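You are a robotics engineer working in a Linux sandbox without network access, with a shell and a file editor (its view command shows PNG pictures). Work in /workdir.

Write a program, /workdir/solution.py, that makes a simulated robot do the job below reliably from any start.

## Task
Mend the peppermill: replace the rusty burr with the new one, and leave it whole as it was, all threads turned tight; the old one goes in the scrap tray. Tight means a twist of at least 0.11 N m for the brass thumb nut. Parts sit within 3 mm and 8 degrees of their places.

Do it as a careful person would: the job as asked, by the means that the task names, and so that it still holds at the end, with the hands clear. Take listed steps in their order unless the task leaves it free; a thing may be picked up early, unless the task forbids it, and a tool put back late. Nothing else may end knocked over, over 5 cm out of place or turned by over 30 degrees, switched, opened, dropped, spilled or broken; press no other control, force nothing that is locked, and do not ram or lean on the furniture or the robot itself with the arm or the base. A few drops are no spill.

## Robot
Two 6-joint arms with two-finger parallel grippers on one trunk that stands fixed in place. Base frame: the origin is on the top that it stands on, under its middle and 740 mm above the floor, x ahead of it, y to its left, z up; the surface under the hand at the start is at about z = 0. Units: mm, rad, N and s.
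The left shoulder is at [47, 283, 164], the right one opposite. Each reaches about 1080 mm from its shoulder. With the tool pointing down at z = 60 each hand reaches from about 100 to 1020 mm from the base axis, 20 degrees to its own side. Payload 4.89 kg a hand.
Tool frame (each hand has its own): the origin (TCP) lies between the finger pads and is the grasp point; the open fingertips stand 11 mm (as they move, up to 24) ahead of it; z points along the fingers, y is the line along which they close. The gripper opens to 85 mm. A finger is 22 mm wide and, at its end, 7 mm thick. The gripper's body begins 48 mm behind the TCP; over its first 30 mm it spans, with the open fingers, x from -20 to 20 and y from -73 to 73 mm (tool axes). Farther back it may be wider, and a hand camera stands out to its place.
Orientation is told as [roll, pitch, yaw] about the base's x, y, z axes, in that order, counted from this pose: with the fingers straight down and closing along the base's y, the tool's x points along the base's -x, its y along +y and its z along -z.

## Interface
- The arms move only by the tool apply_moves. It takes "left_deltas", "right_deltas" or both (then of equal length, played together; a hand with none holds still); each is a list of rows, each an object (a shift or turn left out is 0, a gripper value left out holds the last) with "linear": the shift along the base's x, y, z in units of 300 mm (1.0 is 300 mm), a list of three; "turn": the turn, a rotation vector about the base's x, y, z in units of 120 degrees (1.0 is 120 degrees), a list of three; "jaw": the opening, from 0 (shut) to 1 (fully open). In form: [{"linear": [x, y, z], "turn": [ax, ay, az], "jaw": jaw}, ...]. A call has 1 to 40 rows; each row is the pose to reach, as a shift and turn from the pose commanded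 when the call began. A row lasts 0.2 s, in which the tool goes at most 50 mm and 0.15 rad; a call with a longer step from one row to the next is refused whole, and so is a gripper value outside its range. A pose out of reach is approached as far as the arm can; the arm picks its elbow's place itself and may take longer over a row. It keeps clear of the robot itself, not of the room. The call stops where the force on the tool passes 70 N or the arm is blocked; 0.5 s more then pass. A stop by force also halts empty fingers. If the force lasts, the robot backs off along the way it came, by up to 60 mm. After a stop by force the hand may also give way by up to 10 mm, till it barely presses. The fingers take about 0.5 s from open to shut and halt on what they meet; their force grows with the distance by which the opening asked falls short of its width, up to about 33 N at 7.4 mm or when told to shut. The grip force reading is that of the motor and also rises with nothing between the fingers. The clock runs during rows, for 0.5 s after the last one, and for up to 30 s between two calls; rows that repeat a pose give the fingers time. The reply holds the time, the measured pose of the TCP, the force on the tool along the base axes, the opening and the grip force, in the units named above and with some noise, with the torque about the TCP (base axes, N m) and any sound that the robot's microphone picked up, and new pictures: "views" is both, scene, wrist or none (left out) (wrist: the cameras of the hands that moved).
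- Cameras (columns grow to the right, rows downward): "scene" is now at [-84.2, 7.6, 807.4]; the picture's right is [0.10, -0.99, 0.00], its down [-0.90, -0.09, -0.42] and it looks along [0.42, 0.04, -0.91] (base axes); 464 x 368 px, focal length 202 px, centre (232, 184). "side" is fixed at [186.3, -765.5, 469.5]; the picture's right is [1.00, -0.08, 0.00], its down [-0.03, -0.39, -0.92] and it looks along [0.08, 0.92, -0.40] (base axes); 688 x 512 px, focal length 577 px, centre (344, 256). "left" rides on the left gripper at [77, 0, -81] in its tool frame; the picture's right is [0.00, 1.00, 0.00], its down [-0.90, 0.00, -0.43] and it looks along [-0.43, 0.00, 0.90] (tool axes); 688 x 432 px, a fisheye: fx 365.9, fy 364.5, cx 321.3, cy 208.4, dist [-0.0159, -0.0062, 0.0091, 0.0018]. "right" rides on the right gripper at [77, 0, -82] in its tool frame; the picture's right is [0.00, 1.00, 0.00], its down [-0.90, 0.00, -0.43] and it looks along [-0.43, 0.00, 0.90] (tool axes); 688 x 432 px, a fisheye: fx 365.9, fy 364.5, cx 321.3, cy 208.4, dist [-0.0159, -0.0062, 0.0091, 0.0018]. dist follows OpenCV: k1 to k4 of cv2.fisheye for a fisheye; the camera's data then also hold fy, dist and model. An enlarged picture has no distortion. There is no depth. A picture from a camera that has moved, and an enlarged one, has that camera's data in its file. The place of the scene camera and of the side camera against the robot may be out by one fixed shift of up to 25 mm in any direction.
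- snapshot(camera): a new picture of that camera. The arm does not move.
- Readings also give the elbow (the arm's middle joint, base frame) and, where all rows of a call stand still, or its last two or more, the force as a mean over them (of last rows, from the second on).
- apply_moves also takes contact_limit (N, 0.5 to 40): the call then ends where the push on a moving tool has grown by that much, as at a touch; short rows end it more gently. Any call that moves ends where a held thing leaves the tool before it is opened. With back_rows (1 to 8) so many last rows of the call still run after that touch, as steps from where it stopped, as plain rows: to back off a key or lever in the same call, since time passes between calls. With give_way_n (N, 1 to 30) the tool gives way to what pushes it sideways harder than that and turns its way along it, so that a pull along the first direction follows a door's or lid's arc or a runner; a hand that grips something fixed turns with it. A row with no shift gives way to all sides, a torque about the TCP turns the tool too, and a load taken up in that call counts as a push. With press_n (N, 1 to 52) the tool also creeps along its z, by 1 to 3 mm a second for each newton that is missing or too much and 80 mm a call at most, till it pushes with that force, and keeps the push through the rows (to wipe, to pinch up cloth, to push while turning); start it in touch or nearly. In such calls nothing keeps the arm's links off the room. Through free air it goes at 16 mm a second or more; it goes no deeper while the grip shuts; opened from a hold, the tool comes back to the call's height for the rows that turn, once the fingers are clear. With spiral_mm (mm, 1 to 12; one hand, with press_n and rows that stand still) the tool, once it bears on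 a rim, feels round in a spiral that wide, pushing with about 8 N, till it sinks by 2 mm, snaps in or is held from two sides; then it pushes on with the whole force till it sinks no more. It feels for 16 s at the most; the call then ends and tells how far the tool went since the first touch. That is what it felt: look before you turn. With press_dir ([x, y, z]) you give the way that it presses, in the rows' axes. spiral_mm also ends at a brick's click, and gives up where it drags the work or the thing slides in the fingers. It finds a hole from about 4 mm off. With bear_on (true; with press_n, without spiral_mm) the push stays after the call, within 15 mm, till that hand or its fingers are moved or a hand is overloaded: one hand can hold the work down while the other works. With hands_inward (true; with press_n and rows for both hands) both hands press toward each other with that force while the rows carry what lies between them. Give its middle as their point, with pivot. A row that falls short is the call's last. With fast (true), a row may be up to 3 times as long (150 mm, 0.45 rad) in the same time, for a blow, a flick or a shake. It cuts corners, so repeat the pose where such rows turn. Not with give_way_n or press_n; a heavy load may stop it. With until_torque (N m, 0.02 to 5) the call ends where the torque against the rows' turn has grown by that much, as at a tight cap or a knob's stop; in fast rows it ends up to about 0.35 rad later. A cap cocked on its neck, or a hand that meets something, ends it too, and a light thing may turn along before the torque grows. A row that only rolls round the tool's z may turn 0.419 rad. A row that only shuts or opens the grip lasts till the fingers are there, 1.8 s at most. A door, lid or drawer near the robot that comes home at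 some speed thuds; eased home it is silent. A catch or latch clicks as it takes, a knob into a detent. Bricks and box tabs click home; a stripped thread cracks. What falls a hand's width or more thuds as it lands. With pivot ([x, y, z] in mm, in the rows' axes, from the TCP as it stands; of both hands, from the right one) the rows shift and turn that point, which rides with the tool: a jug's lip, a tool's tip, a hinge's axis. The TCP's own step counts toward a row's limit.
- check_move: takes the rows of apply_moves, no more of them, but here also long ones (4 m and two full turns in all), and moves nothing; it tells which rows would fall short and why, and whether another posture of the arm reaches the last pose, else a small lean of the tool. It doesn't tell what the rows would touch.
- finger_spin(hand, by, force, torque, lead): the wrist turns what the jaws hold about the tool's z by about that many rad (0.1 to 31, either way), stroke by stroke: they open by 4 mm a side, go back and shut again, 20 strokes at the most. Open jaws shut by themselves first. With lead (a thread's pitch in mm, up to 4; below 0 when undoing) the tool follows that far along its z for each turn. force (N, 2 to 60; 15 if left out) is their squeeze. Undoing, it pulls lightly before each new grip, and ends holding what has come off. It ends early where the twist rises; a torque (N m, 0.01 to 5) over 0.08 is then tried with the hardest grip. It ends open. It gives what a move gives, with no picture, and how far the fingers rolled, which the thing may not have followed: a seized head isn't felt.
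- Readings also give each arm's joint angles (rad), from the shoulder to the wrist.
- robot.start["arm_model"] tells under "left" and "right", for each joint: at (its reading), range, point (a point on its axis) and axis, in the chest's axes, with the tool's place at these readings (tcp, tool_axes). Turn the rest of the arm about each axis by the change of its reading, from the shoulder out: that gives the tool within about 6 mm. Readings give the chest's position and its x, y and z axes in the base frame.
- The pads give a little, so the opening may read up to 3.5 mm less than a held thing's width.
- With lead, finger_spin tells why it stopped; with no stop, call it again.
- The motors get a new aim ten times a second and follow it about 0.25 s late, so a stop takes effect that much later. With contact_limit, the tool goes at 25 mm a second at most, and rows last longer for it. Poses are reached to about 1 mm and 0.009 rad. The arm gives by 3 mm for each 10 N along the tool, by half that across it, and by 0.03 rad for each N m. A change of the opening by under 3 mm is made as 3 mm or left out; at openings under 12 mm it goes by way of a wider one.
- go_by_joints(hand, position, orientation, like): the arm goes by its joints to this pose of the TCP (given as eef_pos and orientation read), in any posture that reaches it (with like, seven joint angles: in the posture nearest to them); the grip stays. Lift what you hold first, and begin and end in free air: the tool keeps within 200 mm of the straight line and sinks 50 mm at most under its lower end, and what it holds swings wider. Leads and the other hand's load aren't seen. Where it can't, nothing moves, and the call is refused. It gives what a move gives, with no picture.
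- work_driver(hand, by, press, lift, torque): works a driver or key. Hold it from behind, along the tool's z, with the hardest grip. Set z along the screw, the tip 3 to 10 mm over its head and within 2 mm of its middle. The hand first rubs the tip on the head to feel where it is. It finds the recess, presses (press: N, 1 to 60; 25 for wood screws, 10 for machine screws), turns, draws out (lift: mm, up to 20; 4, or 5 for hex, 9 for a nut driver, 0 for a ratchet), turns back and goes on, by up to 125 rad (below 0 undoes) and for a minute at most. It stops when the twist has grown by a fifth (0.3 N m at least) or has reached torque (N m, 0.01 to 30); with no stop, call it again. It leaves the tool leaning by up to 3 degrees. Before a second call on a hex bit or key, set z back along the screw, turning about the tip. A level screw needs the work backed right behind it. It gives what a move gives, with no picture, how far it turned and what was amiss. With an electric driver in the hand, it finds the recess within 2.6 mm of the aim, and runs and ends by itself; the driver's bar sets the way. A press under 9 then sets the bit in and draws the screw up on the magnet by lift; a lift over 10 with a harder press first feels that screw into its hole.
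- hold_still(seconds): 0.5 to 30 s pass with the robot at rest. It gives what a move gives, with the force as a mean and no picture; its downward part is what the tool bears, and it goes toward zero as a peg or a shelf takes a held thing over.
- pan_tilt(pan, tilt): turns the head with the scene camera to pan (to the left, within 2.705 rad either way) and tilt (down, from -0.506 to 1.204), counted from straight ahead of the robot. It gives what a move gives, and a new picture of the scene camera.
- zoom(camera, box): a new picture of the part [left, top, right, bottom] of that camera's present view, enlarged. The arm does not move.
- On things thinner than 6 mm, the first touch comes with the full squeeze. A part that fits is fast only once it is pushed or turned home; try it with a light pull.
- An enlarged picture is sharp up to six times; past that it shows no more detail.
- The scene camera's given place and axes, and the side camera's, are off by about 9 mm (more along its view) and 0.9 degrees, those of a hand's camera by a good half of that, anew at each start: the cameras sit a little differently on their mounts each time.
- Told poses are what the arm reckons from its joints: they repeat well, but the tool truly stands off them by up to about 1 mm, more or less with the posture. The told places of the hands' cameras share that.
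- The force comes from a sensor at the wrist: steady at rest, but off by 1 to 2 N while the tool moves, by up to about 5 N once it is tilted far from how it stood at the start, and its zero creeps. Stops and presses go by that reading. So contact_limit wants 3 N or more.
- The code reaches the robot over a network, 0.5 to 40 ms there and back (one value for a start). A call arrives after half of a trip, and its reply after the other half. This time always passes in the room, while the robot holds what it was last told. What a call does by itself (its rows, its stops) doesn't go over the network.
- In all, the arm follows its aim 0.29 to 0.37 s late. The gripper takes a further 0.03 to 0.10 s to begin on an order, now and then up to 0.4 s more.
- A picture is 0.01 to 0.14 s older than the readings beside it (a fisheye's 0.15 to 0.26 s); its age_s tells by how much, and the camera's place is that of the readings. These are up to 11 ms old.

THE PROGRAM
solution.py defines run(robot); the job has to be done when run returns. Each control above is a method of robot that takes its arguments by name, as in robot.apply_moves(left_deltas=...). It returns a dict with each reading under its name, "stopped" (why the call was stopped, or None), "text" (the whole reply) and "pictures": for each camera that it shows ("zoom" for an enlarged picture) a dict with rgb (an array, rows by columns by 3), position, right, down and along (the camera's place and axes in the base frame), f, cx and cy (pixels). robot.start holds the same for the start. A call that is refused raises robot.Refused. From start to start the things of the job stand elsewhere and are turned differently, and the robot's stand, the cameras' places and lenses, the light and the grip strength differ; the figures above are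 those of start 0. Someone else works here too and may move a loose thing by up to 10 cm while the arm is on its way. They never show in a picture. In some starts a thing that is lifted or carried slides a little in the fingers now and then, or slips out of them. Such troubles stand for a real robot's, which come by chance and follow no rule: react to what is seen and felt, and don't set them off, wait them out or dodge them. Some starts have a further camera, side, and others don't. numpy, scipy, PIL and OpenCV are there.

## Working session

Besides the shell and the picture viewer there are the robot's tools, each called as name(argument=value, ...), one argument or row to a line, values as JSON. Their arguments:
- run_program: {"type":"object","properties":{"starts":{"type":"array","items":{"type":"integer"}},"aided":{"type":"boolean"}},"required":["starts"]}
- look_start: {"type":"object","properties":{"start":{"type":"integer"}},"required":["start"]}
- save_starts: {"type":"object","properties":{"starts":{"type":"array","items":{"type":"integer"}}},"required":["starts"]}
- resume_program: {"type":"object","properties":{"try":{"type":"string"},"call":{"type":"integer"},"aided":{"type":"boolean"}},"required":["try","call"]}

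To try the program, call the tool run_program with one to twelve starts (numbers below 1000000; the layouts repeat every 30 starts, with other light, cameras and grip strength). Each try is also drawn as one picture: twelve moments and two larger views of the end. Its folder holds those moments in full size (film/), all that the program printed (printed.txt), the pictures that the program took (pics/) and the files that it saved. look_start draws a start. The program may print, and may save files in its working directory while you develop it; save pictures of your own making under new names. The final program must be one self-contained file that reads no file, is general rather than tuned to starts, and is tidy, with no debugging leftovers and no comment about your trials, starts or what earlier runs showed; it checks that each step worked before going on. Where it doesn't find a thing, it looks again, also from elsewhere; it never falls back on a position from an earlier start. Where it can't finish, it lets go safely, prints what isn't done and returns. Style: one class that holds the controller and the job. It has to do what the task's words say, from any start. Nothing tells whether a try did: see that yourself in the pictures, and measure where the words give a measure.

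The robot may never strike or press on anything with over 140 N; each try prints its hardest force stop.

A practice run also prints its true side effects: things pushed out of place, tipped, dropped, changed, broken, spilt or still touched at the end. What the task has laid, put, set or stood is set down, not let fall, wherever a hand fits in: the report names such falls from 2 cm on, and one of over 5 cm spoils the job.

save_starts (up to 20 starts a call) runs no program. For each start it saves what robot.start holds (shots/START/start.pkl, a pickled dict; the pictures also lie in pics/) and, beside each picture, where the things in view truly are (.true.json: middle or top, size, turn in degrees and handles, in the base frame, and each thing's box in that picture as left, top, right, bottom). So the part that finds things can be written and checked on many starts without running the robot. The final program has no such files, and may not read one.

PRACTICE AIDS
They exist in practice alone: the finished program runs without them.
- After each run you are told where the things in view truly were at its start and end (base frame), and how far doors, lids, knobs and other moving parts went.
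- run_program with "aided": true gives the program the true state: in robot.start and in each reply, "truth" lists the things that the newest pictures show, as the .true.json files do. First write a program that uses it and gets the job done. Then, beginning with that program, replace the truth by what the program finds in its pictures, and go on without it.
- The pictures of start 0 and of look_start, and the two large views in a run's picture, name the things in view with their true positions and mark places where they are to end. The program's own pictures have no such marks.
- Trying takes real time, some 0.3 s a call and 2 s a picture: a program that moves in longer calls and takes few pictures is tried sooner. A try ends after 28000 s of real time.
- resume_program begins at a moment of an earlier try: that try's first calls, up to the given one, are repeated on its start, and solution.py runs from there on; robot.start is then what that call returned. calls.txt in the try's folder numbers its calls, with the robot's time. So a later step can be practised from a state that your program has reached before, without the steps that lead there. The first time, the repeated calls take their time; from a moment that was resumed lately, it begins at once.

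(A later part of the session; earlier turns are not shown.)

```bash
cd /workdir && sed -n 1,420p main.py
```

```text
"""Mend the peppermill with the right arm and its wrist camera.

Things are found by fitting their outlines to pictures. Poses are 4x4 matrices in the base frame
(mm, rad). A part's origin is the middle of its foot; the crank's arm points along its -x. The hand's
frame is the base frame's when the fingers point down: z runs to the wrist, the camera is at -x.

A setback that another attempt may cure raises InterruptedError; RuntimeError ends the job.
"""
import cv2
import numpy as np
from numpy.linalg import inv, norm
from scipy.spatial.transform import Rotation

MILL, NUT, CRANK, HOPPER = "mill body", "thumb nut", "crank", "hopper"
OLD_BURR, NEW_BURR = "rusty burr", "new burr"
SCRAP, SPARES, LEAFLET = "scrap tray", "spares tray", "leaflet"

# Per part: width in the jaws, height, foot's height on the mill, fingertips' height above the foot.
WIDTH = {NUT: 24.5, CRANK: 20, HOPPER: 58, OLD_BURR: 31.5, NEW_BURR: 31.5}
HEIGHT = {NUT: 19, CRANK: 30, HOPPER: 48, OLD_BURR: 27, NEW_BURR: 27}
SEAT = {NUT: 127, CRANK: 115, HOPPER: 65, OLD_BURR: 65, NEW_BURR: 65}
TIPS_ABOVE_FOOT = {NUT: 3.2, CRANK: 3.2, HOPPER: 18, OLD_BURR: 6.5, NEW_BURR: 5}
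RING_TOP, STUD_TOP, NUT_LOOSE, PITCH = 70.5, 137, 133, 1.0
TRAY_FLOOR = {SCRAP: 4, SPARES: 5}
TRAY_RIM = {SCRAP: 22, SPARES: 12}
TIGHT_AIM, TIGHT_ENOUGH = 0.22, 0.15  # N m; the job asks for 0.11

ARM_AXIS, WRIST_OFFSET = np.array([60.0, -420.0]), 127
ROBOT_FEET = (((60, -420), 290), ((60, 380), 260), ((0, 0), 150))  # places, room to leave round them
LEFT_REST, LEFT_TURN = np.array([620, 290, 890]), np.array([0, -1.5, 0])
TIPS = 23.8  # how far the fingertips reach beyond the TCP at most
CARRY, SURVEY = 220, 400
STROKE = 5.7
TWELFTHS = np.array([0, -1, 1, -2, 2, -3, 3, -4, 4, -5, 5, 6]) * np.pi / 6

# An outline point counts always, or only as the silhouette of a top or a bottom face.
ALWAYS, TOP, BOTTOM = 0, -1, 1


def frame(x=0.0, y=0.0, z=0.0, yaw=0.0, pitch=0.0, roll=0.0):
    """A pose, or an array of them if the arguments are arrays."""
    values = np.stack(np.broadcast_arrays(x, y, z, yaw, pitch, roll), -1).astype(float)
    flat = values.reshape(-1, 6)
    poses = np.tile(np.eye(4), (len(flat), 1, 1))
    poses[:, :3, :3] = Rotation.from_euler("ZYX", flat[:, 3:]).as_matrix()
    poses[:, :3, 3] = flat[:, :3]
    return poses.reshape(values.shape[:-1] + (4, 4))


def place(pose, points):
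    return points @ np.swapaxes(pose[..., :3, :3], -1, -2) + pose[..., None, :3, 3]


def raised(pose, by):
    return frame(z=by) @ pose


def at_height(pose, z):
    return raised(pose, z - pose[2, 3])


def heading(pose):
    return np.arctan2(-pose[0, 1], pose[1, 1])


def wrap(angle):
    return (angle + np.pi) % (2 * np.pi) - np.pi


def facing(pose, other):
    """The pose, turned by half a turn if that brings its heading nearer to the other's."""
    return pose @ frame(yaw=np.pi * (np.cos(heading(pose) - heading(other)) < 0))


def span(reach, step):
    count = round(reach / step)
    return np.arange(-count, count + 1) * step


def grid(*axes):
    return np.stack(np.meshgrid(*axes, indexing="ij"), -1).reshape(-1, len(axes))


def neutral_yaw(pose):
    """The hand's yaw at this place when the wrist is in the middle of its range."""
    dx, dy = pose[:2, 3] - ARM_AXIS
    return np.arctan2(dy, dx) - np.arcsin(min(1, WRIST_OFFSET / np.hypot(dx, dy)))


def path(start, goal, step=40):
    """Poses from start to goal, turning the way that the wrist allows."""
    ends = []
    for pose in (start, goal):
        yaw, pitch, roll = Rotation.from_matrix(pose[:3, :3]).as_euler("ZYX")
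        middle = neutral_yaw(pose)
        ends.append(np.r_[pose[:3, 3], middle + wrap(yaw - middle), pitch, roll])
    change = ends[1] - ends[0]
    count = int(np.ceil(max(norm(change[:3]) / step, abs(change[3:]).sum() / 0.13, 1)))
    return frame(*np.linspace(*ends, count + 1)[1:].T)


def row(shift, turn):
    return {"linear": list(np.divide(shift, 300)), "turn": list(np.divide(turn, np.radians(120)))}


def circle(radius, z, count, kind=ALWAYS, x=0):
    """Outline points, each a place, a tangent and a kind."""
    angle = (np.arange(count) + 0.5) * 2 * np.pi / count
    c, s, ones = np.cos(angle), np.sin(angle), np.ones(count)
    return np.c_[x + radius * c, radius * s, z * ones, -s, c, 0 * ones, kind * ones]


def line(start, end, count, kind=ALWAYS):
    along = np.subtract(end, start)
    points = start + np.outer((np.arange(count) + 0.5) / count, along)
    return np.c_[points, np.tile([*along / norm(along), kind], (count, 1))]


def strip(x0, x1, half, z, count, kind=ALWAYS):
    return np.r_[line((x0, -half, z), (x1, -half, z), count, kind),
                 line((x1, half, z), (x0, half, z), count, kind)]


def square(half, z, count, kind=ALWAYS):
    return np.r_[strip(-half, half, half, z, count, kind),
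                 line((half, -half, z), (half, half, z), count, kind),
                 line((-half, half, z), (-half, -half, z), count, kind)]


def box(x0, x1, y0, y1, z0, z1):
    return "box", x0, x1, y0, y1, z0, z1


def block(half, z0, z1):
    return box(-half, half, -half, half, z0, z1)


def cone(r0, r1, z0, z1, x=0):
    return "cone", r0, r1, x, 0, z0, z1


def tray(name):
    rim = TRAY_RIM[name]
    return [box(-55, -50, -65, 65, 0, rim), box(50, 55, -65, 65, 0, rim),
            box(-55, 55, -65, -60, 0, rim), box(-55, 55, 60, 65, 0, rim)]


def fingers(gap):
    half = gap / 2
    return [box(-11, 11, half, half + 8, -TIPS, 14), box(-11, 11, -half - 8, -half, -TIPS, 14),
            box(-17, 17, half + 2, half + 30, 10, 48), box(-17, 17, -half - 30, -half - 2, 10, 48)]


def within(points, solids, margin):
    """Which points lie in the solids, these grown by the margin."""
    x, y, z = np.moveaxis(points, -1, 0)
    hit = np.zeros(x.shape, bool)
    for kind, a, b, c, d, z0, z1 in solids:
        if kind == "box":
            across = (x > a - margin) & (x < b + margin) & (y > c - margin) & (y < d + margin)
        else:
            across = np.hypot(x - c, y - d) < a + (b - a) * np.clip((z - z0) / (z1 - z0), 0, 1) + margin
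        hit |= across & (z > z0 - margin) & (z < z1 + margin)
    return hit


def fill(boxes):
    """Points spread through the boxes, a finger's thickness or so apart."""
    return np.vstack([grid(*(np.linspace(low, high, int((high - low) / 12) + 2)
                             for low, high in zip(solid[1::2], solid[2::2]))) for solid in boxes])


def sample(image, pixels):
    flat = pixels.reshape(-1, 2).astype(np.float32)
    rows = np.resize(flat, (len(flat) // 1024 + 1, 1024, 2))
    values = cv2.remap(image, rows, None, cv2.INTER_LINEAR, borderMode=cv2.BORDER_REPLICATE)
    return values.reshape(-1, *image.shape[2:])[:len(flat)].reshape(pixels.shape[:-1] + image.shape[2:])


BURR_OUTLINE = np.r_[circle(5.22, 27, 32), circle(8.99, 27, 40), circle(15.2, 0, 36, BOTTOM)]
OUTLINE = {
    MILL: np.r_[square(43, 63.6, 20, TOP), square(43.25, 62.4, 20, BOTTOM), square(49.8, 8.2, 14, TOP),
                square(50.3, 0.5, 14, BOTTOM), circle(26.6, RING_TOP, 48), circle(31.1, RING_TOP, 48, TOP)],
    HOPPER: np.r_[circle(28.86, 48, 64), circle(26.28, 48, 64), circle(25.5, 0, 36, BOTTOM),
                  strip(11, 25, 4.1, 47.1, 10), strip(-25, -11, 4.1, 47.1, 10),
                  circle(5.6, 47.9, 16), circle(9.57, 47.9, 24, TOP)],
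    NUT: np.r_[circle(7.97, 19, 40), circle(12.58, 15.14, 48), circle(12.35, 0, 48, BOTTOM)],
    CRANK: np.r_[square(9.82, 12, 10, TOP), square(9.71, 0.2, 10, BOTTOM), square(3.73, 12, 5),
                 strip(-56, -12, 6, 9.6, 20, TOP), strip(-56, -12, 6, 6.5, 20, BOTTOM),
                 circle(10.84, 27.76, 36, TOP, -60.1), circle(10.95, 16.45, 36, BOTTOM, -60.1)],
    OLD_BURR: BURR_OUTLINE,
    NEW_BURR: BURR_OUTLINE,
    LEAFLET: np.r_[line((0, -210, 1), (0, 210, 1), 40), line((0, 210, 1), (138, 210, 264), 30),
                   line((0, -210, 1), (138, -210, 264), 30)],
}
BURR_SOLIDS = [cone(15.5, 15.5, 0, 13), cone(15.5, 9, 13, 27)]
SOLIDS = {
    MILL: [block(50, 0, 8), block(38, 8, 62), block(43, 61.5, 64), cone(5, 5, 64, 127), cone(3, 3, 127, STUD_TOP)],
    HOPPER: [cone(25.5, 26.5, 0, 24), cone(26.5, 29, 24, 47.4)],
    NUT: [cone(12.4, 12.4, 0, 15), cone(12.4, 8, 15, 19)],
    CRANK: [block(10, 0, 12), box(-66, -10, -6, 6, 6.3, 10), cone(11, 11, 15.8, 28.2, -60)],
    OLD_BURR: BURR_SOLIDS,
    NEW_BURR: BURR_SOLIDS,
    SCRAP: tray(SCRAP),
    SPARES: tray(SPARES),
    LEAFLET: [box(max(z / 2 - 2, 0), 195, -210, 210, z, z + 38) for z in range(0, 265, 38)],
}
GRIPPER_BODY = [box(-20, 20, -73, 73, 48, 78), box(-45, 45, -45, 45, 78, 140), box(-100, -45, -30, 30, 60, 110)]

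# Points on a part's top face, and the bounds of its red and blue against the table's (log ratios to green).
FACE = {NUT: circle(4, 19, 12), HOPPER: circle(27.6, 48, 24), CRANK: line((-40, 0, 9.6), (-16, 0, 9.6), 12),
        OLD_BURR: circle(7.1, 27, 12), NEW_BURR: circle(7.1, 27, 12)}
BRASS = (-0.15, 0.45), (-3, -0.35)
COLOUR = {NUT: BRASS, HOPPER: BRASS, CRANK: ((-0.5, 0.05), (0, 0.7)),
          OLD_BURR: ((0.08, 0.6), (-0.5, 0.15)), NEW_BURR: ((-0.4, 0.05), (-0.05, 0.5)),
          SCRAP: ((0.65, 3), (-1, 0.5)), SPARES: ((-1, -0.32), (0.28, 1))}


class MillMender:
    def __init__(self, robot):
        self.robot = robot
        self.state = robot.start
        self.aim = self.hand
        self.lens = self.view(robot.start["pictures"]["right"])
        self.camera_on_hand = inv(self.hand) @ self.lens["camera"]
        self.mount = np.eye(4)
        self.table_colour = None
        self.overview = []
        self.things = {}
        self.lost = {}
        self.held = None
        self.grip = None

    # The arm

    @property
    def hand(self):
        return frame(*self.state["right_eef_pos"], *self.state["right_orientation"][::-1])

    @property
    def gap(self):
        return self.state["right_finger_gap"]

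    def rows(self, poses):
        turns = Rotation.from_matrix(poses[:, :3, :3] @ self.aim[:3, :3].T).as_rotvec()
        for before, turn in zip(turns, turns[1:]):
            if norm(turn - before) > np.pi:
                turn -= 2 * np.pi * turn / norm(turn)
        return [row((pose - self.aim)[:3, 3], turn) for pose, turn in zip(poses, turns)]

    def command(self, rows, goal, **options):
        """Plays the rows, and tells whether they were stopped or fell short of the goal."""
        self.state = self.robot.apply_moves(right_deltas=rows, **options)
        stopped, error = self.state["stopped"] or "", self.hand - goal
        ended_early = bool(stopped) or norm(error[:3, 3]) > 5 or norm(error[:3, :3]) > 0.08
        self.aim = self.hand if ended_early or "press_n" in options else goal
        self.check_grip("left the tool" in stopped)
        return ended_early

    def rest(self):
        self.state = self.robot.hold_still(seconds=0.6)
        self.check_grip(False)

    def check_grip(self, gone):
        if self.held and (gone or self.gap < 0.6 * WIDTH[self.held]):
            name, self.held = self.held, None
            self.lost[name] = self.hand @ self.grip
            raise InterruptedError(f"the {name} slipped out of the fingers")

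    def follow(self, poses, **options):
        for first in range(0, len(poses), 22):
            part = poses[first:first + 22]
            if self.command(self.rows(part), part[-1], **options):
                return True
        return False

    def approach(self, *goals, step=40):
        """Goes through free air by way of the goals, as far as the arm can; tells whether it got there."""
        legs = zip((self.aim,) + goals, goals)
        return not self.follow(np.concatenate([path(start, goal, step) for start, goal in legs]))

    def move(self, *goals, step=40):
        if not self.approach(*goals, step=step):
            raise InterruptedError("the arm did not get where it was sent")

    def feel(self, goal, step=3, force=4):
        """Goes slowly, and tells whether a touch ended the move."""
        return self.follow(path(self.aim, goal, step), contact_limit=force)

    def lower(self, goal):
        """Goes down slowly where nothing should be in the way, and backs off if something is."""
        start = self.aim
        if self.feel(goal, step=8, force=6):
            self.move(start, step=20)
            raise InterruptedError("the hand was stopped on its way down")

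    def settle(self, goal, tolerance=0.35):
        """Comes at the goal anew from above till the hand stands right over it."""
        for _ in range(5):
            if norm((self.hand - goal)[:2, 3]) < tolerance:
                return
            self.follow(np.array([raised(goal, 3), goal]))

    def jaws(self, gap):
        self.command([{"jaw": min(gap / 85, 1)}], self.aim)

    def twist(self, angle, rise=0.0, rate=0.4, **options):
        """Rolls the upright hand about its own axis."""
        shares = np.linspace(0, 1, int(np.ceil(abs(angle) / rate)) + 1)[1:]
        rows = [row([0, 0, rise * share], [0, 0, angle * share]) for share in shares]
        return self.command(rows, self.aim @ frame(z=rise, yaw=angle), **options)

    def is_clear(self, poses, gap, margin, ignore=()):
        """Whether the hand, with what it holds, keeps off the known things at these poses."""
        points = fill(fingers(gap) + GRIPPER_BODY)
        if self.held:
            points = np.r_[points, place(self.grip, OUTLINE[self.held][::3, :3])]
        points = place(poses, points).reshape(-1, 3)
        return not any(within(place(inv(pose), points), SOLIDS[name], margin).any()
                       for name, pose in self.resting().items() if name not in ignore)

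    def route(self, goal):
        """Up, across at the lowest height that is clear, and down."""
        for z in (CARRY, 280, 340, SURVEY):
            up, over = at_height(self.aim, max(z, self.aim[2, 3])), at_height(goal, max(z, goal[2, 3]))
            if self.is_clear(path(up, over, 20), 85, 12):
                break
        return up, over, goal

    def travel(self, goal):
        up, over, _ = self.route(goal)
        self.move(up, over, at_height(goal, max(goal[2, 3], CARRY - 20)))
        if goal[2, 3] < CARRY - 21:
            self.lower(goal)

    def look_from(self, x, y, z):
        self.approach(*self.route(frame(x, y, z, neutral_yaw(frame(x, y)))))

    def can_reach(self, goal):
        up, over, _ = self.route(goal)
        across = path(up, over, 300)
        poses = np.concatenate([[up], across[::-4][::-1], path(over, goal, 50)])
        return "every row" in self.robot.check_move(right_deltas=self.rows(poses))["text"]

    def choose(self, options, gap, ignore=()):
        """The first of these hand poses that can be lowered into, or None."""
        for margin in (10, 3):
            for hand in options:
                if abs(wrap(heading(hand) - neutral_yaw(hand))) > 2.9:
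                    continue
                descent = frame(z=np.arange(0, 200, 15)) @ hand
                if self.is_clear(descent, gap, margin, ignore) and self.can_reach(hand):
                    return hand
        return None

    # Pictures

    @staticmethod
    def view(picture):
        camera = np.eye(4)
        camera[:3] = np.transpose([picture[key] for key in ("right", "down", "along", "position")])
        image = cv2.GaussianBlur(np.log(np.asarray(picture["rgb"], np.float32) + 14), (0, 0), 1)
        return {"camera": camera, "image": image, "size": np.array(image.shape[1::-1]), "directions": {},
                "focal": np.array([picture["f"], picture.get("fy", picture["f"])]),
                "centre": np.array([picture["cx"], picture["cy"]]),
                "fisheye": picture["dist"] if picture.get("model") == "fisheye" else None}

    def note(self, picture):
        return dict(self.view(picture), hand=self.hand, gap=self.gap)

    def snapshot(self):
        self.rest()
        return self.note(self.robot.snapshot(camera="right")["pictures"]["right"])

    def zoom(self, name, pose, margin):
        """An enlarged picture of a thing at this pose and of so many mm around it."""
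        self.rest()
        points = place(pose, OUTLINE[name][::3, :3])
        points = (points[:, None] + grid([-margin, margin], [-margin, margin], [0])).reshape(-1, 3)
        pixels = self.project(dict(self.lens, camera=self.hand @ self.camera_on_hand), points)
        low, high, size = pixels.min(0), pixels.max(0), self.lens["size"]
        half = int(np.clip((high - low).max() / 2, 60, size.min() / 2))
        u, v = np.clip((low + high) / 2, half, size - half).astype(int).tolist()
        reply = self.robot.zoom(camera="right", box=[u - half, v - half, u + half, v + half])
        return self.note(reply["pictures"]["zoom"])

    def project(self, picture, points, mount=None):
        camera = picture["camera"] @ (self.mount if mount is None else mount)
        local = (points - camera[:3, 3]) @ camera[:3, :3]
        if picture["fisheye"] is None:
            factor = 1 / np.maximum(local[..., 2], 1)
        else:
            radius = np.hypot(local[..., 0], local[..., 1]) + 1e-9
            angle = np.arctan2(radius, local[..., 2])
            factor = angle * np.polyval([*picture["fisheye"][::-1], 1], angle ** 2) / radius
        return picture["centre"] + picture["focal"] * local[..., :2] * factor[..., None]

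    def edges_in(self, picture, poses, outline, mount=None):
        """The pixels of outline points, and the outline's normals there."""
        pixels = self.project(picture, place(poses, outline[:, :3]), mount)
        along = self.project(picture, place(poses, outline[:, :3] + 0.1 * outline[:, 3:6]), mount) - pixels
        return pixels, along[..., ::-1] * [1, -1] / (norm(along, axis=-1, keepdims=True) + 1e-9)

    @staticmethod
    def in_frame(picture, pixels):
        return ((pixels > 3) & (pixels < picture["size"] - 4)).all(-1)

    @staticmethod
    def pixels_per_mm(picture, pose):
        return picture["focal"][0] / norm((picture["camera"] - pose)[:3, 3])

    def resting(self):
        return {name: pose for name, pose in self.things.items() if name != self.held and name not in self.lost}

    def visible(self, picture, name, poses):
        """The points of a thing's outline that nothing hides, with the things at these poses."""
        pose, outline = poses[name], OUTLINE[name]
        eye = (picture["camera"] @ self.mount)[:3, 3]
        sight = place(inv(pose), eye) - outline[:, :3]
        outward = sight[:, 0] * outline[:, 4] - sight[:, 1] * outline[:, 3]
```

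```bash
cd /workdir && sed -n 420,790p main.py
```

```text
        outward = sight[:, 0] * outline[:, 4] - sight[:, 1] * outline[:, 3]
        points = place(pose, outline[:, :3])
        keep = (outward * np.sign(sight[:, 2]) * outline[:, 6] >= 0) & self.in_frame(picture, self.project(picture, points))
        toward = (eye - points[keep]) / norm(eye - points[keep], axis=1, keepdims=True)
        rays = points[keep, None] + toward[:, None] * np.arange(1, 170, 1.5)[:, None]
        scene = {**self.resting(), **({self.held: picture["hand"] @ self.grip} if self.held else {}), **poses}
        blockers = [(scene[other], SOLIDS[other]) for other in scene
                    if other in FACE or other == MILL if norm((scene[other] - pose)[:2, 3]) < 150]
        hidden = np.zeros(len(rays), bool)
        for where, solids in blockers + [(picture["hand"], fingers(picture["gap"]))]:
            hidden |= within(place(inv(where), rays), solids, -0.7).any(1)
        return outline[keep][~hidden]

    def colour_matches(self, name, picture, points):
        """Which of the points show the colour of this thing."""
        pixels = self.project(picture, points)
        red, green, blue = np.moveaxis(sample(picture["image"], pixels) - self.table_colour, -1, 0)
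        (red0, red1), (blue0, blue1) = COLOUR[name]
        return ((red0 < red - green) & (red - green < red1) & (blue0 < blue - green) & (blue - green < blue1)
                & self.in_frame(picture, pixels))

    def agreement(self, picture, outline, poses, blur):
        """For each pose, how well the picture's edges, blurred by so many mm, run along the outline."""
        blur = round(max(blur * self.pixels_per_mm(picture, poses[len(poses) // 2]), 1))
        if blur not in picture["directions"]:
            dx, dy = (cv2.Sobel(picture["image"], cv2.CV_32F, *order) / 8 for order in ((1, 0), (0, 1)))
            xx, yy, xy = (dx * dx).sum(2), (dy * dy).sum(2), (dx * dy).sum(2)
            doubled = np.dstack([xx - yy, 2 * xy]) / (xx + yy + 0.04 ** 2)[..., None]
            picture["directions"][blur] = cv2.GaussianBlur(doubled, (0, 0), blur)
        scores = []
        for first in range(0, len(poses), 2000):
            pixels, normals = self.edges_in(picture, poses[first:first + 2000], outline)
            field, nx, ny = sample(picture["directions"][blur], pixels), normals[..., 0], normals[..., 1]
            along = field[..., 0] * (nx * nx - ny * ny) + field[..., 1] * 2 * nx * ny
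            scores.append((along * self.in_frame(picture, pixels)).sum(1) / max(len(outline), 1))
        return np.concatenate(scores)

    def sweep(self, picture, poses, about, shifts, blur):
        """Tries the things, as one body, at these shifts in the frame about.

        Returns the few best shifts that differ from each other, and the best score.
        """
        pieces = []
        for name, pose in poses.items():
            outline, local = self.visible(picture, name, poses), inv(about) @ pose
            pieces.append(np.c_[place(local, outline[:, :3]), outline[:, 3:6] @ local[:3, :3].T])
        outline = np.vstack(pieces)
        shifts = np.pad(shifts, ((0, 0), (0, 6 - shifts.shape[1])))
        scores = self.agreement(picture, outline[::len(outline) // 130 + 1], about @ frame(*shifts.T), blur)
        best, left = [], shifts[np.argsort(-scores)]
        while len(left) and len(best) < 4:
            best.append(left[0])
            left = left[norm((left - left[0]) * [1, 1, 1, 15, 15, 15], axis=1) > 2.5 * blur]
        return best, scores.max()

    @staticmethod
    def nearest_edges(picture, pixels, normals, reach):
        """How far along each normal the best edge within reach lies, in pixels, and a weight for it."""
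        steps = np.arange(-np.ceil(reach) - 1.5, np.ceil(reach) + 2)
        probes = pixels[:, None] + steps[:, None] * normals[:, None]
        beside = normals[:, None, ::-1] * [-1.5, 1.5]
        profile = sum(sample(picture["image"], probes + side * beside) for side in (-1, 0, 1)) / 3
        slope, offsets = norm(np.diff(profile, axis=1), axis=2), steps[1:-2] + 0.5
        before, here, after = slope[:, :-2], slope[:, 1:-1], slope[:, 2:]
        peaks = np.where((here >= before) & (here >= after), here, 0)
        best = np.arange(len(pixels)), np.argmax(np.sqrt(peaks) * np.exp(-(offsets / reach) ** 2), axis=1)
        bend = np.minimum(before[best] - 2 * here[best] + after[best], -1e-6)
        fraction = np.clip((before[best] - after[best]) / bend / 2, -0.5, 0.5)
        return offsets[best[1]] + fraction, np.minimum(peaks[best] / 0.06, 1) ** 2

    def adjust(self, pictures, scene, spread, values, reaches=(1.2, 0.8, 0.5, 0.4)):
        """Draws outlines onto the pictures' edges.

        scene(values) gives the camera's mount and the things' poses; spread tells how far from zero
        each value is likely to be. Returns the values and, for the worst picture, the share of
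        outline points that lie on an edge.
        """
        for reach in reaches:
            mount, poses = scene(values)
            nudged = [scene(values + 1e-3 * nudge) for nudge in np.diag(spread)]
            slopes, errors, weights, sources = [], [], [], []
            for index, picture in enumerate(pictures):
                for name, pose in poses.items():
                    outline, scale = self.visible(picture, name, poses), self.pixels_per_mm(picture, pose)
                    pixels, normals = self.edges_in(picture, pose, outline, mount)
                    offsets, weight = self.nearest_edges(picture, pixels, normals, max(reach * scale, 2.5))
                    moved = [self.project(picture, place(other[name], outline[:, :3]), other_mount)
                             for other_mount, other in nudged]
                    slopes.append(((np.array(moved) - pixels) * normals).sum(2).T / (1e-3 * scale))
                    errors.append(offsets / scale)
                    weights.append(weight)
                    sources.append(np.full(len(outline), index))
            slopes, errors, weights, sources = map(np.concatenate, (slopes, errors, weights, sources))
            change = np.zeros(len(values))
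            for _ in range(4):
                trust = 3 * weights / (1 + ((errors - slopes @ change) / (reach / 2)) ** 2) ** 2
                change = np.linalg.solve(slopes.T @ (slopes * trust[:, None]) + np.eye(len(values)),
                                         slopes.T @ (trust * errors) - values / spread)
            values = values + change * spread
        on_edge = weights * (abs(errors - slopes @ change) < 0.3)
        return values, min(on_edge[sources == index].sum() / max((sources == index).sum(), 40)
                           for index in range(len(pictures)))

    def match(self, picture, name, pose, about, shifts, blur, spread):
        """The pose of one thing, searched for by shifts in the frame about, and how well it fits."""
        def scene(values):
            return self.mount, {name: about @ frame(*values) @ inv(about) @ pose}

        starts = [np.zeros(6)] + self.sweep(picture, {name: pose}, about, shifts, blur)[0]
        fits = [self.adjust([picture], scene, np.array(spread, float), start) for start in starts]
        values, quality = max(fits, key=lambda fit: fit[1] - 0.005 * norm(fit[0] / spread))
        return scene(values)[1][name], quality

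    # Finding things

    def on_shaft(self, name):
        foot = (inv(self.things[MILL]) @ self.things[name])[:3, 3]
        return name in self.resting() and norm(foot[:2]) < 7 and foot[2] > 55

    def whole_mill(self):
        return {name: pose for name, pose in self.resting().items()
                if name == MILL or name in SEAT and self.on_shaft(name)}

    def shift_mill(self, motion):
        self.things.update({name: motion @ pose for name, pose in self.whole_mill().items()})

    def take_overview(self, x):
        pictures = []
        for y in (-250, 0, 230):
            self.approach(*self.route(frame(x, y, SURVEY)))
            pictures.append(self.snapshot())
        ground = grid(np.arange(100, 450, 10), np.arange(-400, 400, 10), [0])
        self.table_colour = np.median(sample(pictures[1]["image"], self.project(pictures[1], ground)), axis=0)
        return pictures

    def find_tray(self, name, pictures):
        """A patch of the tray's colour and size, seen from as nearly above as may be."""
        xs, ys = np.arange(0, 640, 2), np.arange(-620, 620, 2)
        best = 30
        for picture in pictures:
            mask = self.colour_matches(name, picture, grid(xs, ys, [TRAY_RIM[name] * 0.8]))
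            mask = cv2.morphologyEx(mask.reshape(len(xs), -1).astype(np.uint8), cv2.MORPH_OPEN, np.ones((3, 3)))
            for contour in cv2.findContours(mask, cv2.RETR_EXTERNAL, cv2.CHAIN_APPROX_SIMPLE)[0]:
                corners = cv2.boxPoints(cv2.minAreaRect(contour))[:, ::-1] * 2 + [xs[0], ys[0]]
                short, long = sorted(np.diff(corners[:3], axis=0), key=norm)
                middle = corners.mean(0)
                error = abs(norm(short) - 109) + abs(norm(long) - 129) + norm(middle - picture["camera"][:2, 3]) / 40
                if error < best:
                    best, self.things[name] = error, frame(*middle, 0, np.arctan2(short[1], short[0]))
        return best < 30

    def find_leaflet(self, pictures):
        trials = frame(*grid(np.arange(280, 620, 8), span(300, 8), [0], span(0.3, 0.05)).T)
        for blur in (6, 2):
            scores = sum(self.agreement(picture, OUTLINE[LEAFLET][::2], trials, blur) for picture in pictures)
            self.things[LEAFLET] = trials[scores.argmax()]
            trials = self.things[LEAFLET] @ frame(*grid(span(16, 2), span(16, 2), [0], span(0.06, 0.01)).T)

    def find_mill(self, pictures):
        """Looks closely where two views agree on brass at the mill's height, till the mill is seen there."""
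        xs, ys = np.arange(100, 600, 4), np.arange(-400, 400, 4)
        cells = grid(xs, ys, [110])
        brass = [cv2.GaussianBlur(self.colour_matches(HOPPER, picture, cells).reshape(len(xs), -1).astype(np.float32),
                                  (0, 0), 5).ravel() for picture in pictures]
        evidence = np.sort(brass, axis=0)[-2] * ~within(place(inv(self.things[LEAFLET]), cells * [1, 1, 0]),
                                                        SOLIDS[LEAFLET], 40)
        stack = {name: frame(z=pose[2, 3]) for name, pose in self.whole_mill().items()}
        self.things = {name: pose for name, pose in self.things.items() if name not in stack}
        for _ in range(3):
            spot = frame(*cells[evidence.argmax(), :2])
            evidence[norm(cells[:, :2] - spot[:2, 3], axis=1) < 50] = 0
            self.look_from(*spot[:2, 3], 290)
            picture = self.zoom(MILL, spot, 45)
            coarse = grid(span(27, 3), span(27, 3), [0], span(0.3, 0.1))
            fine = grid(span(4, 1), span(4, 1), span(16, 4), span(0.08, 0.04))
            fits = []
            for pose in spot @ frame(yaw=np.arange(12) * np.pi / 6):
                for shifts, blur in ((coarse, 2.5), (fine, 1)):
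                    poses = {name: pose @ seat for name, seat in stack.items()}
                    best, score = self.sweep(picture, poses, pose, shifts, blur)
                    pose = pose @ frame(*best[0])
                fits.append((score, pose))
            score, pose = max(fits, key=lambda fit: fit[0])
            if score > 0.2:
                spot = at_height(pose, 0)
                break
        else:
            spot = None
        self.things.update({name: (frame() if spot is None else spot) @ seat for name, seat in stack.items()})
        return spot is not None

    def survey(self):
        """Finds the mill, the trays and the leaflet, from further places if need be."""
        pictures = []
        for x in (230, 360, 170):
            latest = self.take_overview(x)
            pictures += latest
            self.find_leaflet(latest)
            self.find_tray(SPARES, pictures)
            if self.find_tray(SCRAP, pictures) and self.find_mill(latest):
                self.overview = pictures
                return
        raise RuntimeError("the mill or the scrap tray was not found")

    def calibrate(self):
        """Learns how the camera sits on the hand from five views of the mill; tells if they agree."""
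        mill, pictures, equations, offsets = self.things[MILL], [], [], []
        for side, z, turn in ((70, 280, 0), (-70, 280, 0), (0, 200, 0), (0, 200, 2), (0, 200, -2)):
            goal = frame(*mill[:2, 3], z, neutral_yaw(mill) + turn) @ frame(y=side)
            (self.travel if side else self.move)(goal)
            picture = self.zoom(MILL, raised(mill, 20), 15)
            shifts = grid(span(21, 1.5), span(21, 1.5), span(16, 4))
            best, _ = self.sweep(picture, self.whole_mill(), mill, shifts, 1)
            pictures.append(picture)
            equations.append(np.c_[-(picture["camera"] @ self.mount)[:3, :3], np.eye(3)[:, :2]])
            offsets.append(mill[:3, :3] @ best[0][:3])
        guess = np.linalg.lstsq(np.vstack(equations), np.concatenate(offsets), rcond=None)[0]
        old_mount, start = self.mount, self.whole_mill()

        def scene(values):
            motion = frame(*values[6:8]) @ mill @ frame(yaw=values[8]) @ inv(mill)
            poses = {name: motion @ pose for name, pose in start.items()}
            for name, (x, y, yaw) in ((HOPPER, values[9:12]), (CRANK, values[12:15])):
                poses[name] = poses[name] @ frame(x, y, 0, yaw)
            return old_mount @ frame(*values[:6]), poses

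        spread = np.array([8, 8, 8, 0.01, 0.01, 0.01, 20, 20, 0.1, 0.3, 0.3, 0.02, 0.3, 0.3, 0.02])
        values = np.r_[guess[:3], 0, 0, 0, guess[3:], np.zeros(7)]
        for reaches in ((3, 2, 1.5), (1.2, 0.8, 0.5, 0.4)):
            self.mount = scene(values)[0]
            values, quality = self.adjust(pictures, scene, spread, values, reaches)
        self.mount, poses = scene(values) if quality > 0.4 else (old_mount, start)
        self.things.update(poses)
        return quality > 0.4

    def see_mill(self):
        """Measures the mill from where the hand is, and returns the picture."""
        mill = self.things[MILL]
        picture = self.zoom(MILL, raised(mill, 20), 12)
        for reach, turn, step, needed in ((4, 0.04, 1, 0.6), (30, 0.4, 2, 0.45)):
            shifts = grid(span(reach, step), span(reach, step), [0], span(turn, 0.02 * step))
            pose, quality = self.match(picture, MILL, mill, mill, shifts, 0.7 * step, (reach, reach, 0.2, turn, 1e-5, 1e-5))
            if quality > needed:
                self.shift_mill(pose @ inv(mill))
                return picture
        if not any(self.find_mill(self.take_overview(x)) for x in (230, 360)):
            raise RuntimeError("the mill was not found again")
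        raise InterruptedError("the mill had moved")

    def is_part(self, name, picture, pose, quality):
        face = place(pose, FACE[name][:, :3])
        return quality > 0.42 and self.colour_matches(name, picture, face).mean() > 0.4

    def see_on_shaft(self, name, picture):
        """Looks for a part at any height on the shaft."""
        seat, turn = raised(self.things[MILL], SEAT[name]), {HOPPER: np.pi / 2, CRANK: 0.18}.get(name, 0.01)
        pitches = [-0.08, -0.04, 0] if name == CRANK else [0]
        for heights in (np.arange(0, 8), np.arange(8, STUD_TOP - SEAT[name] + 2)):
            shifts = grid([0], [0], heights, span(turn, 0.06), pitches)
            pose, quality = self.match(picture, name, seat, seat, shifts, 0.6, (0.4, 0.4, 30, turn, 0.05, 0.02))
            if self.is_part(name, picture, pose, quality):
                self.things[name] = pose
                self.lost.pop(name, None)
                return True
        return False

    def see_resting(self, name, pose, reach):
        """Looks for a part within so many mm of this pose; returns its pose, or None."""
        picture = self.zoom(name, pose, reach + 3)
        turn = min(reach / 50, 0.25) if name in (CRANK, HOPPER) else 0.01
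        shifts = grid(span(reach, 1), span(reach, 1), [0], span(turn, 0.04))
        pose, quality = self.match(picture, name, pose, pose, shifts, 0.7, (reach, reach, 0.4, turn, 0.002, 0.002))
        return pose if self.is_part(name, picture, pose, quality) else None

    def measure_grip(self, slide=14):
        """Measures how the held part sits between the fingers."""
        name = self.held
        picture = self.zoom(name, self.hand @ self.grip, 4 + slide / 2)
        pose, pads = self.hand @ self.grip, self.hand @ frame(z=-12)
        turn = 0.12 if name in (CRANK, HOPPER) else 0.01
        shifts = grid(span(4, 1), [0], np.arange(-slide, 6), span(turn, 0.04), span(0.25, 0.05))
        pose, quality = self.match(picture, name, pose, pads, shifts, 0.7, (1, 0.3, 5, turn, 0.06, 0.005))
        if quality > 0.5:
            self.grip = inv(self.hand) @ pose
        return quality > 0.5

    def floor_at(self, points):
        """The height of what a part would stand on at these places."""
        z = np.zeros(len(points))
        for name, floor in TRAY_FLOOR.items():
            if name in self.things:
                z[within(place(inv(self.things[name]), points), [box(-55, 55, -65, 65, -99, 999)], 0)] = floor
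        z[within(place(inv(self.things[MILL]), points), [block(43, -99, 999)], 0)] = SEAT[HOPPER]
        return z

    def scan(self, name, middle):
        """Looks from above for a part anywhere around this place."""
        self.look_from(*middle, 290)
        picture = self.snapshot()
        cells = grid(span(170, 2.5), span(170, 2.5), [0]) + [*middle, 0]
        cells[:, 2] = self.floor_at(cells)
        busy = cv2.GaussianBlur(norm(cv2.morphologyEx(picture["image"], cv2.MORPH_GRADIENT, np.ones((3, 3))), axis=2), (0, 0), 5)
        cells = cells[sample(busy, self.project(picture, cells + [0, 0, HEIGHT[name] * 0.7])) > 0.12]
        for other, pose in self.resting().items():
            cells = cells[~within(place(inv(pose), cells + [0, 0, 4]), SOLIDS[other], 2)]
        yaws = heading(self.lost[name]) + {CRANK: span(3.12, 0.13), HOPPER: span(1.56, 0.26)}.get(name, span(0, 1))
        trials = (frame(*cells.T)[:, None] @ frame(yaw=yaws)).reshape(-1, 4, 4)
        if not len(trials):
            return False
        outline = OUTLINE[name][OUTLINE[name][:, 6] != BOTTOM]
        scores = self.agreement(picture, outline[::len(outline) // 60], trials, 1.2)
        for _ in range(4):
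            guess = trials[scores.argmax()]
            scores[norm((trials - guess)[:, :2, 3], axis=1) < 20] = -1
            pose = self.see_resting(name, guess, 8)
            if pose is not None:
                self.things[name] = pose
                del self.lost[name]
                return True
        return False

    def search(self, name):
        """Finds a lost part: on the mill, around the place where it was last, or anywhere on the table."""
        last = self.lost[name][:2, 3]
        self.jaws(85)
        if norm(last - self.things[MILL][:2, 3]) < 60:
            self.travel(at_height(self.things[MILL], CARRY))
            if self.see_on_shaft(name, self.see_mill()):
                return
        places = sorted(grid([190, 390], [-330, -110, 110, 330]), key=lambda middle: norm(middle - last))
        for middle in [np.maximum(last, [170, -500])] + places:
            if self.scan(name, middle):
                return
        raise RuntimeError(f"the {name} was not found")

    # Handling the parts

    @staticmethod
    def opening(name):
        return 85 if name == HOPPER else WIDTH[name] + 17

    @staticmethod
    def grasp_on(name, lean):
        """The hand's pose in the frame of an upright part."""
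        pinch = TIPS_ABOVE_FOOT[name] + 5.5 * np.cos(lean) + 11 * abs(np.sin(lean))
        return frame(z=pinch, pitch=lean) @ frame(z=TIPS - 5.5)

    def plan_grasp(self, name):
        """The hand's pose in the part's frame: upright if the arm can, else leaning."""
        pose, on_shaft = self.things[name], self.on_shaft(name)
        if name in (CRANK, HOPPER):
            turns = [0, np.pi] + ([] if name == CRANK else [1.57, -1.57, 0.8, -0.8, 2.4, -2.4])
        else:
            turns = TWELFTHS
        level = frame(*pose[:3, 3], heading(pose))
        options = [level @ frame(yaw=turn) @ self.grasp_on(name, lean)
                   for lean in (0, 0.2, 0.35, 0.5, -0.2, -0.35) for turn in turns]
        hand = self.choose(options, self.opening(name), self.whole_mill() if on_shaft else [name])
        if hand is None:
            raise RuntimeError(f"the hand cannot get at the {name}")
        return inv(level) @ hand

    def locate(self, name, reach=0):
        """Measures a part that should be close to its known place."""
        pose = self.things[name]
        if self.on_shaft(name):
            found = self.see_on_shaft(name, self.see_mill())
        else:
            self.things[name] = self.see_resting(name, pose, reach)
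            found = self.things[name] is not None
        if not found:
```

```bash
cd /workdir && sed -n 790,1120p main.py
```

```text
        if not found:
            self.things[name] = self.lost[name] = pose
            raise InterruptedError(f"the {name} is not where it was")
        pose = self.things[name]
        return frame(*pose[:3, 3], heading(pose))

    def pick(self, name):
        if name == NUT and self.on_shaft(NUT):
            return self.unscrew()
        grasp, on_shaft = self.plan_grasp(name), self.on_shaft(name)
        pose = self.things[name]
        hover = CARRY - 20 if on_shaft else pose[2, 3] + HEIGHT[name] + TIPS + 14
        self.jaws(self.opening(name))
        self.travel(at_height(frame(*pose[:3, 3], heading(pose)) @ grasp, hover))
        hand = self.locate(name, 12) @ grasp
        self.move(at_height(hand, hover))
        self.lower(hand)
        self.settle(hand, 0.5)
        if not on_shaft:
            hand = self.locate(name, 3) @ grasp
            if norm((self.hand - hand)[:3, 3]) > 1:
                self.feel(hand)
        self.close_on(name, self.things[name])
        self.move(raised(self.aim, 75 if on_shaft else 40), step=12)

    def close_on(self, name, pose):
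        self.jaws(0)
        if abs(self.gap - WIDTH[name]) > 3.5:
            self.jaws(self.opening(name))
            self.lost[name] = pose
            raise InterruptedError(f"the fingers missed the {name}")
        self.held, self.grip = name, inv(self.hand) @ pose
        self.grip[1, 3] -= (self.grip @ [0, 0, 8, 1])[1]

    def let_go(self):
        """Opens the fingers, which rest the part where it is."""
        name, self.held = self.held, None
        self.things[name] = self.hand @ self.grip
        self.jaws(self.opening(name))

    def holding_at(self, target):
        """The hand's pose that puts the held part at the target."""
        return target @ inv(self.grip)

    def set_down(self, targets):
        """Stands the held part at the first of these poses that the hand can get to."""
        name = self.held
        for target in targets:
            if self.choose([self.holding_at(target)], self.opening(name), [SCRAP] * (name == OLD_BURR)) is not None:
                break
        else:
            raise RuntimeError(f"the hand cannot get to a place for the {name}")
        self.travel(raised(self.holding_at(target), 50))
        measured = self.measure_grip()
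        hand = self.holding_at(target)
        if measured:
            self.lower(raised(hand, 8))
        self.feel(raised(hand, -4), step=2, force=3)
        self.let_go()
        self.things[name] = frame(*self.things[name][:2, 3], target[2, 3], heading(self.things[name]))
        self.move(raised(self.aim, HEIGHT[name] + 12), step=15)
        self.locate(name, 6)

    def park(self, name):
        """Stands the held part on a free spot of the table, near the mill."""
        cells = grid(np.arange(110, 520, 10), np.arange(-420, 330, 10), [2])
        room = np.full(len(cells), 120.0)
        for other, pose in self.resting().items():
            extra = 25 if other == MILL else 0
            for margin in range(150, -10, -5):
                near = within(place(inv(pose), cells), SOLIDS[other], margin)
                room[near] = np.minimum(room[near], margin - extra)
        for middle, radius in ROBOT_FEET:
            room = np.minimum(room, norm(cells[:, :2] - middle, axis=1) - radius + 80)
        bare = np.zeros(len(cells), bool)
        for picture in self.overview:
            pixels = self.project(picture, cells)
            shade = sample(picture["image"], pixels) - self.table_colour
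            bare |= self.in_frame(picture, pixels) & (np.ptp(shade, axis=1) < 0.25) & (shade[:, 1] > -0.7)
        merit = 8 * np.minimum(room, 85) - norm(cells[:, :2] - self.things[MILL][:2, 3], axis=1) - 1000 * ~bare
        middle = -30 if name == CRANK else 0
        yaw = heading(self.things[MILL])
        self.set_down([frame(*cells[index, :2], 0, yaw + turn) @ frame(x=-middle)
                       for index in np.argsort(-merit)[:60:6] for turn in (0, -0.8, 0.8)])

    def scrap(self, name):
        """Stands the held part in the scrap tray."""
        for _ in range(3):
            before = self.things[SCRAP]
            self.look_from(max(before[0, 3] + 25, 230), before[1, 3] - 20, 280)
            if not self.find_tray(SCRAP, [self.snapshot()]) and not self.find_tray(SCRAP, self.take_overview(230)):
                raise RuntimeError("the scrap tray was not found again")
            if norm((self.things[SCRAP] - before)[:2, 3]) < 20:
                break
        x, y = self.things[SCRAP][:2, 3]
        self.set_down([frame(x + dx, y, TRAY_FLOOR[SCRAP], yaw) for dx in (0, 12, 24) for yaw in (1.8, 2.35, 1.05, 3, 0)])

    def foot_height(self):
        return (inv(self.things[MILL]) @ self.hand @ self.grip)[2, 3]

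    def fit(self, name):
        """Lowers the held part over the shaft, and lets go only once it is down."""
        seat = NUT_LOOSE if name == NUT else SEAT[name]
        turns = {CRANK: [0], HOPPER: [0, np.pi]}.get(name, TWELFTHS)
        for turn in turns:
            hand = self.holding_at(self.things[MILL] @ frame(z=seat, yaw=turn))
            if self.choose([hand], self.opening(name), self.whole_mill()) is not None:
                break
        else:
            self.park(name)
            raise InterruptedError(f"the {name} has to be gripped anew")

        def target(z):
            return self.holding_at(self.things[MILL] @ frame(z=z, yaw=turn))

        self.travel(at_height(target(seat) @ frame(x=45, y=45 * (name == CRANK)), CARRY))
        self.see_mill()
        measured = self.measure_grip()
        if measured:
            self.move(at_height(target(seat), CARRY), step=20)
            self.lower(target(STUD_TOP + 10))
        if not measured or not self.measure_grip():
            self.park(name)
            raise InterruptedError(f"the {name} sits askew in the fingers")
        self.move(target(STUD_TOP + 4))
        self.settle(target(STUD_TOP + 4))
        self.feel(target(seat - 1.5), step=3, force=3.5)
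        for _ in range(3):
            if self.foot_height() < seat + 1.5:
                break
            self.command([{}] * 5, self.aim, press_n=6, spiral_mm=3, press_dir=[0, 0, -1])
            self.measure_grip(slide=4)
        self.measure_grip(slide=4)
        if self.foot_height() > seat + 2:
            self.move(raised(self.aim, STUD_TOP + 25 - self.foot_height()), step=10)
            raise InterruptedError(f"the {name} did not go down on the shaft")
        lowest = place(self.hand, fill(fingers(self.gap)))[:, 2].min()
        if lowest < RING_TOP + 0.7:
            self.move(raised(self.aim, RING_TOP + 1 - lowest))
        self.let_go()
        self.move(at_height(self.aim, CARRY - 20), step=20)
        self.locate(name)

    def is_parked(self, name):
        return self.things[name][2, 3] < 15

    def is_scrapped(self, name):
        middle = place(inv(self.things[SCRAP]) @ self.things[name], np.array([0, 0, HEIGHT[name] / 2]))
        return within(middle, [box(-45, 45, -55, 55, 0, 25)], 0).all()

    def is_fitted(self, name):
        seat = NUT_LOOSE if name == NUT else SEAT[name]
        return self.on_shaft(name) and (self.things[name] - self.things[MILL])[2, 3] < seat + 2

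    def bring(self, name, deliver, has_arrived):
        """Takes a part from wherever it is to where it belongs."""
        for _ in range(10):
            try:
                if name in self.lost:
                    self.search(name)
                if self.held != name:
                    if has_arrived(name):
                        return
                    self.pick(name)
                deliver(name)
            except InterruptedError as setback:
                print(f"{setback}; trying again")
        raise RuntimeError(f"the {name} could not be brought to its place")

    # The thumb nut

    def grip_nut(self, foot, turn):
        """Shuts the fingers on the nut, with the wrist turned so far from its middle."""
        mill = self.things[MILL]
        hand = frame(*mill[:2, 3], mill[2, 3] + foot + TIPS + 2.5, neutral_yaw(mill) + turn)
        self.jaws(WIDTH[NUT] + 12)
        if norm((self.aim - hand)[:3, 3]) > 5:
            self.move(at_height(hand, CARRY - 20))
            self.lower(hand)
        else:
            back = neutral_yaw(mill) + wrap(heading(self.aim) - neutral_yaw(mill))
            self.twist(neutral_yaw(mill) + turn - back)
            self.move(hand)
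        self.settle(hand, 0.6)
        self.rest()
        unloaded = self.state["right_mean force"][2], self.state["right_moment"][2]
        self.jaws(0)
        if abs(self.gap - WIDTH[NUT]) > 3:
            raise InterruptedError("the fingers missed the nut")
        return unloaded

    def measure_nut(self):
        """Looks at the nut from above; returns its foot's height on the shaft."""
        self.jaws(self.opening(NUT))
        self.travel(at_height(self.things[MILL], CARRY - 20))
        return (self.locate(NUT) - self.things[MILL])[2, 3]

    def nut_comes_off(self, unloaded):
        """Pulls lightly on the gripped nut."""
        start = self.aim
        for lift in (2, 4):
            self.follow(np.array([raised(start, lift)] * 4))
            if self.state["right_mean force"][2] - unloaded < -3:
                self.follow(np.array([start]))
                return False
        return True

    def unscrew(self):
        """Undoes the nut stroke by stroke, and ends holding it."""
        foot = self.measure_nut()
        for _ in range(10):
            unloaded, _ = self.grip_nut(min(foot, NUT_LOOSE), -STROKE / 2)
            self.twist(STROKE, PITCH)
            foot += PITCH * STROKE / (2 * np.pi)
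            if foot > NUT_LOOSE - 0.8 and self.nut_comes_off(unloaded):
                self.held, self.grip = NUT, frame(z=-TIPS - 2.5)
                self.move(raised(self.aim, 30), step=10)
                return
        raise InterruptedError("the nut did not come off")

    def torque_up(self, foot):
        """Turns the nut on in small steps; returns the most twist felt."""
        _, unloaded = self.grip_nut(foot, 0.5)
        most = 0
        for _ in range(14):
            self.twist(-0.05, rate=0.025)
            most = max(most, self.state["right_moment"][2] - unloaded)
            if most >= TIGHT_AIM:
                break
        return most

    def run_down(self, foot):
        """Screws the nut down till it resists, slowly over the last turns."""
        for _ in range(10):
            self.grip_nut(max(foot, SEAT[NUT]), STROKE / 2)
            rate = 0.4 if foot > SEAT[NUT] + 2 else 0.08
            for _ in range(2):
                if self.twist(-STROKE / 2, -PITCH / 2, rate, until_torque=0.08):
                    return
            foot -= PITCH * STROKE / (2 * np.pi)

    def crank_is_straight(self):
        seen = self.see_on_shaft(CRANK, self.see_mill())
        return seen and abs(heading(inv(self.things[MILL]) @ self.things[CRANK])) < 0.06

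    def straighten_crank(self):
        """Eases the nut, and centres the crank in its play by closing the fingers round its knob."""
        self.grip_nut(SEAT[NUT], 0)
        self.twist(0.5, rate=0.1)
        self.jaws(46)
        knob = self.things[MILL] @ frame(x=-60, z=SEAT[CRANK] + 18 + TIPS)
        self.travel(knob)
        for gap in (36, 29, 23, 46):
            self.jaws(gap)
        self.move(at_height(self.aim, CARRY - 20), step=20)

    def tighten(self):
        """Ends only when the nut is felt to be tight and seen to be down, on a straight crank."""
        twist = 0
        for _ in range(8):
            try:
                self.bring(NUT, self.fit, self.is_fitted)
                foot = self.measure_nut()
                if foot < SEAT[NUT] + 1 and twist >= TIGHT_ENOUGH:
                    if self.crank_is_straight():
                        return
                    self.straighten_crank()
                twist = 0
                self.run_down(foot)
                twist = self.torque_up(SEAT[NUT])
            except InterruptedError as setback:
                print(f"{setback}; trying again")
        raise RuntimeError("the nut did not come tight on a straight crank")

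    # The job

    def get_ready(self):
        """Lifts the left arm out of the way, finds the things and calibrates the camera."""
        shift = LEFT_REST - self.state["left_eef_pos"]
        shares = np.linspace(0, 1, int(norm(shift) / 40) + 2)[1:]
        self.state = self.robot.apply_moves(left_deltas=[row(shift * share, LEFT_TURN * share) for share in shares])
        self.move(at_height(self.aim, SURVEY))
        self.things = {MILL: frame(), **{name: frame(z=SEAT[name]) for name in (OLD_BURR, HOPPER, CRANK, NUT)}}
        for _ in range(3):
            self.survey()
            if self.calibrate():
                break
        else:
            raise RuntimeError("the mill was not seen clearly")
        self.find_tray(SPARES, self.overview)
        spares = self.things.get(SPARES, self.things[MILL])
        self.things[NEW_BURR] = raised(facing(spares, self.things[MILL]), TRAY_FLOOR[SPARES])
        if SPARES not in self.things:
            self.lost[NEW_BURR] = self.things[NEW_BURR]

    def withdraw(self):
        """Puts down what the hand still holds, and lifts the open hand clear."""
        if self.held:
            self.park(self.held)
        self.jaws(self.gap + 17)
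        self.move(at_height(self.aim, max(self.aim[2, 3], 330)))

    def run(self):
        steps = [("find the things", self.get_ready)]
        steps += [(f"take off the {name}", lambda name=name: self.bring(name, self.park, self.is_parked))
                  for name in (NUT, CRANK, HOPPER)]
        steps += [("scrap the rusty burr", lambda: self.bring(OLD_BURR, self.scrap, self.is_scrapped))]
        steps += [(f"fit the {name}", lambda name=name: self.bring(name, self.fit, self.is_fitted))
                  for name in (NEW_BURR, HOPPER, CRANK, NUT)]
        steps += [("tighten the thumb nut", self.tighten)]
        troubles = (RuntimeError, InterruptedError, self.robot.Refused)
        for index, (_, step) in enumerate(steps):
            try:
                step()
            except troubles as reason:
                print(f"Stopped: {reason}. Not done: {', '.join(label for label, _ in steps[index:])}.")
                break
        else:
            print("The mill is mended.")
        try:
            self.withdraw()
        except troubles as reason:
            print(f"The hand is not clear: {reason}.")


def run(robot):
    MillMender(robot).run()
```

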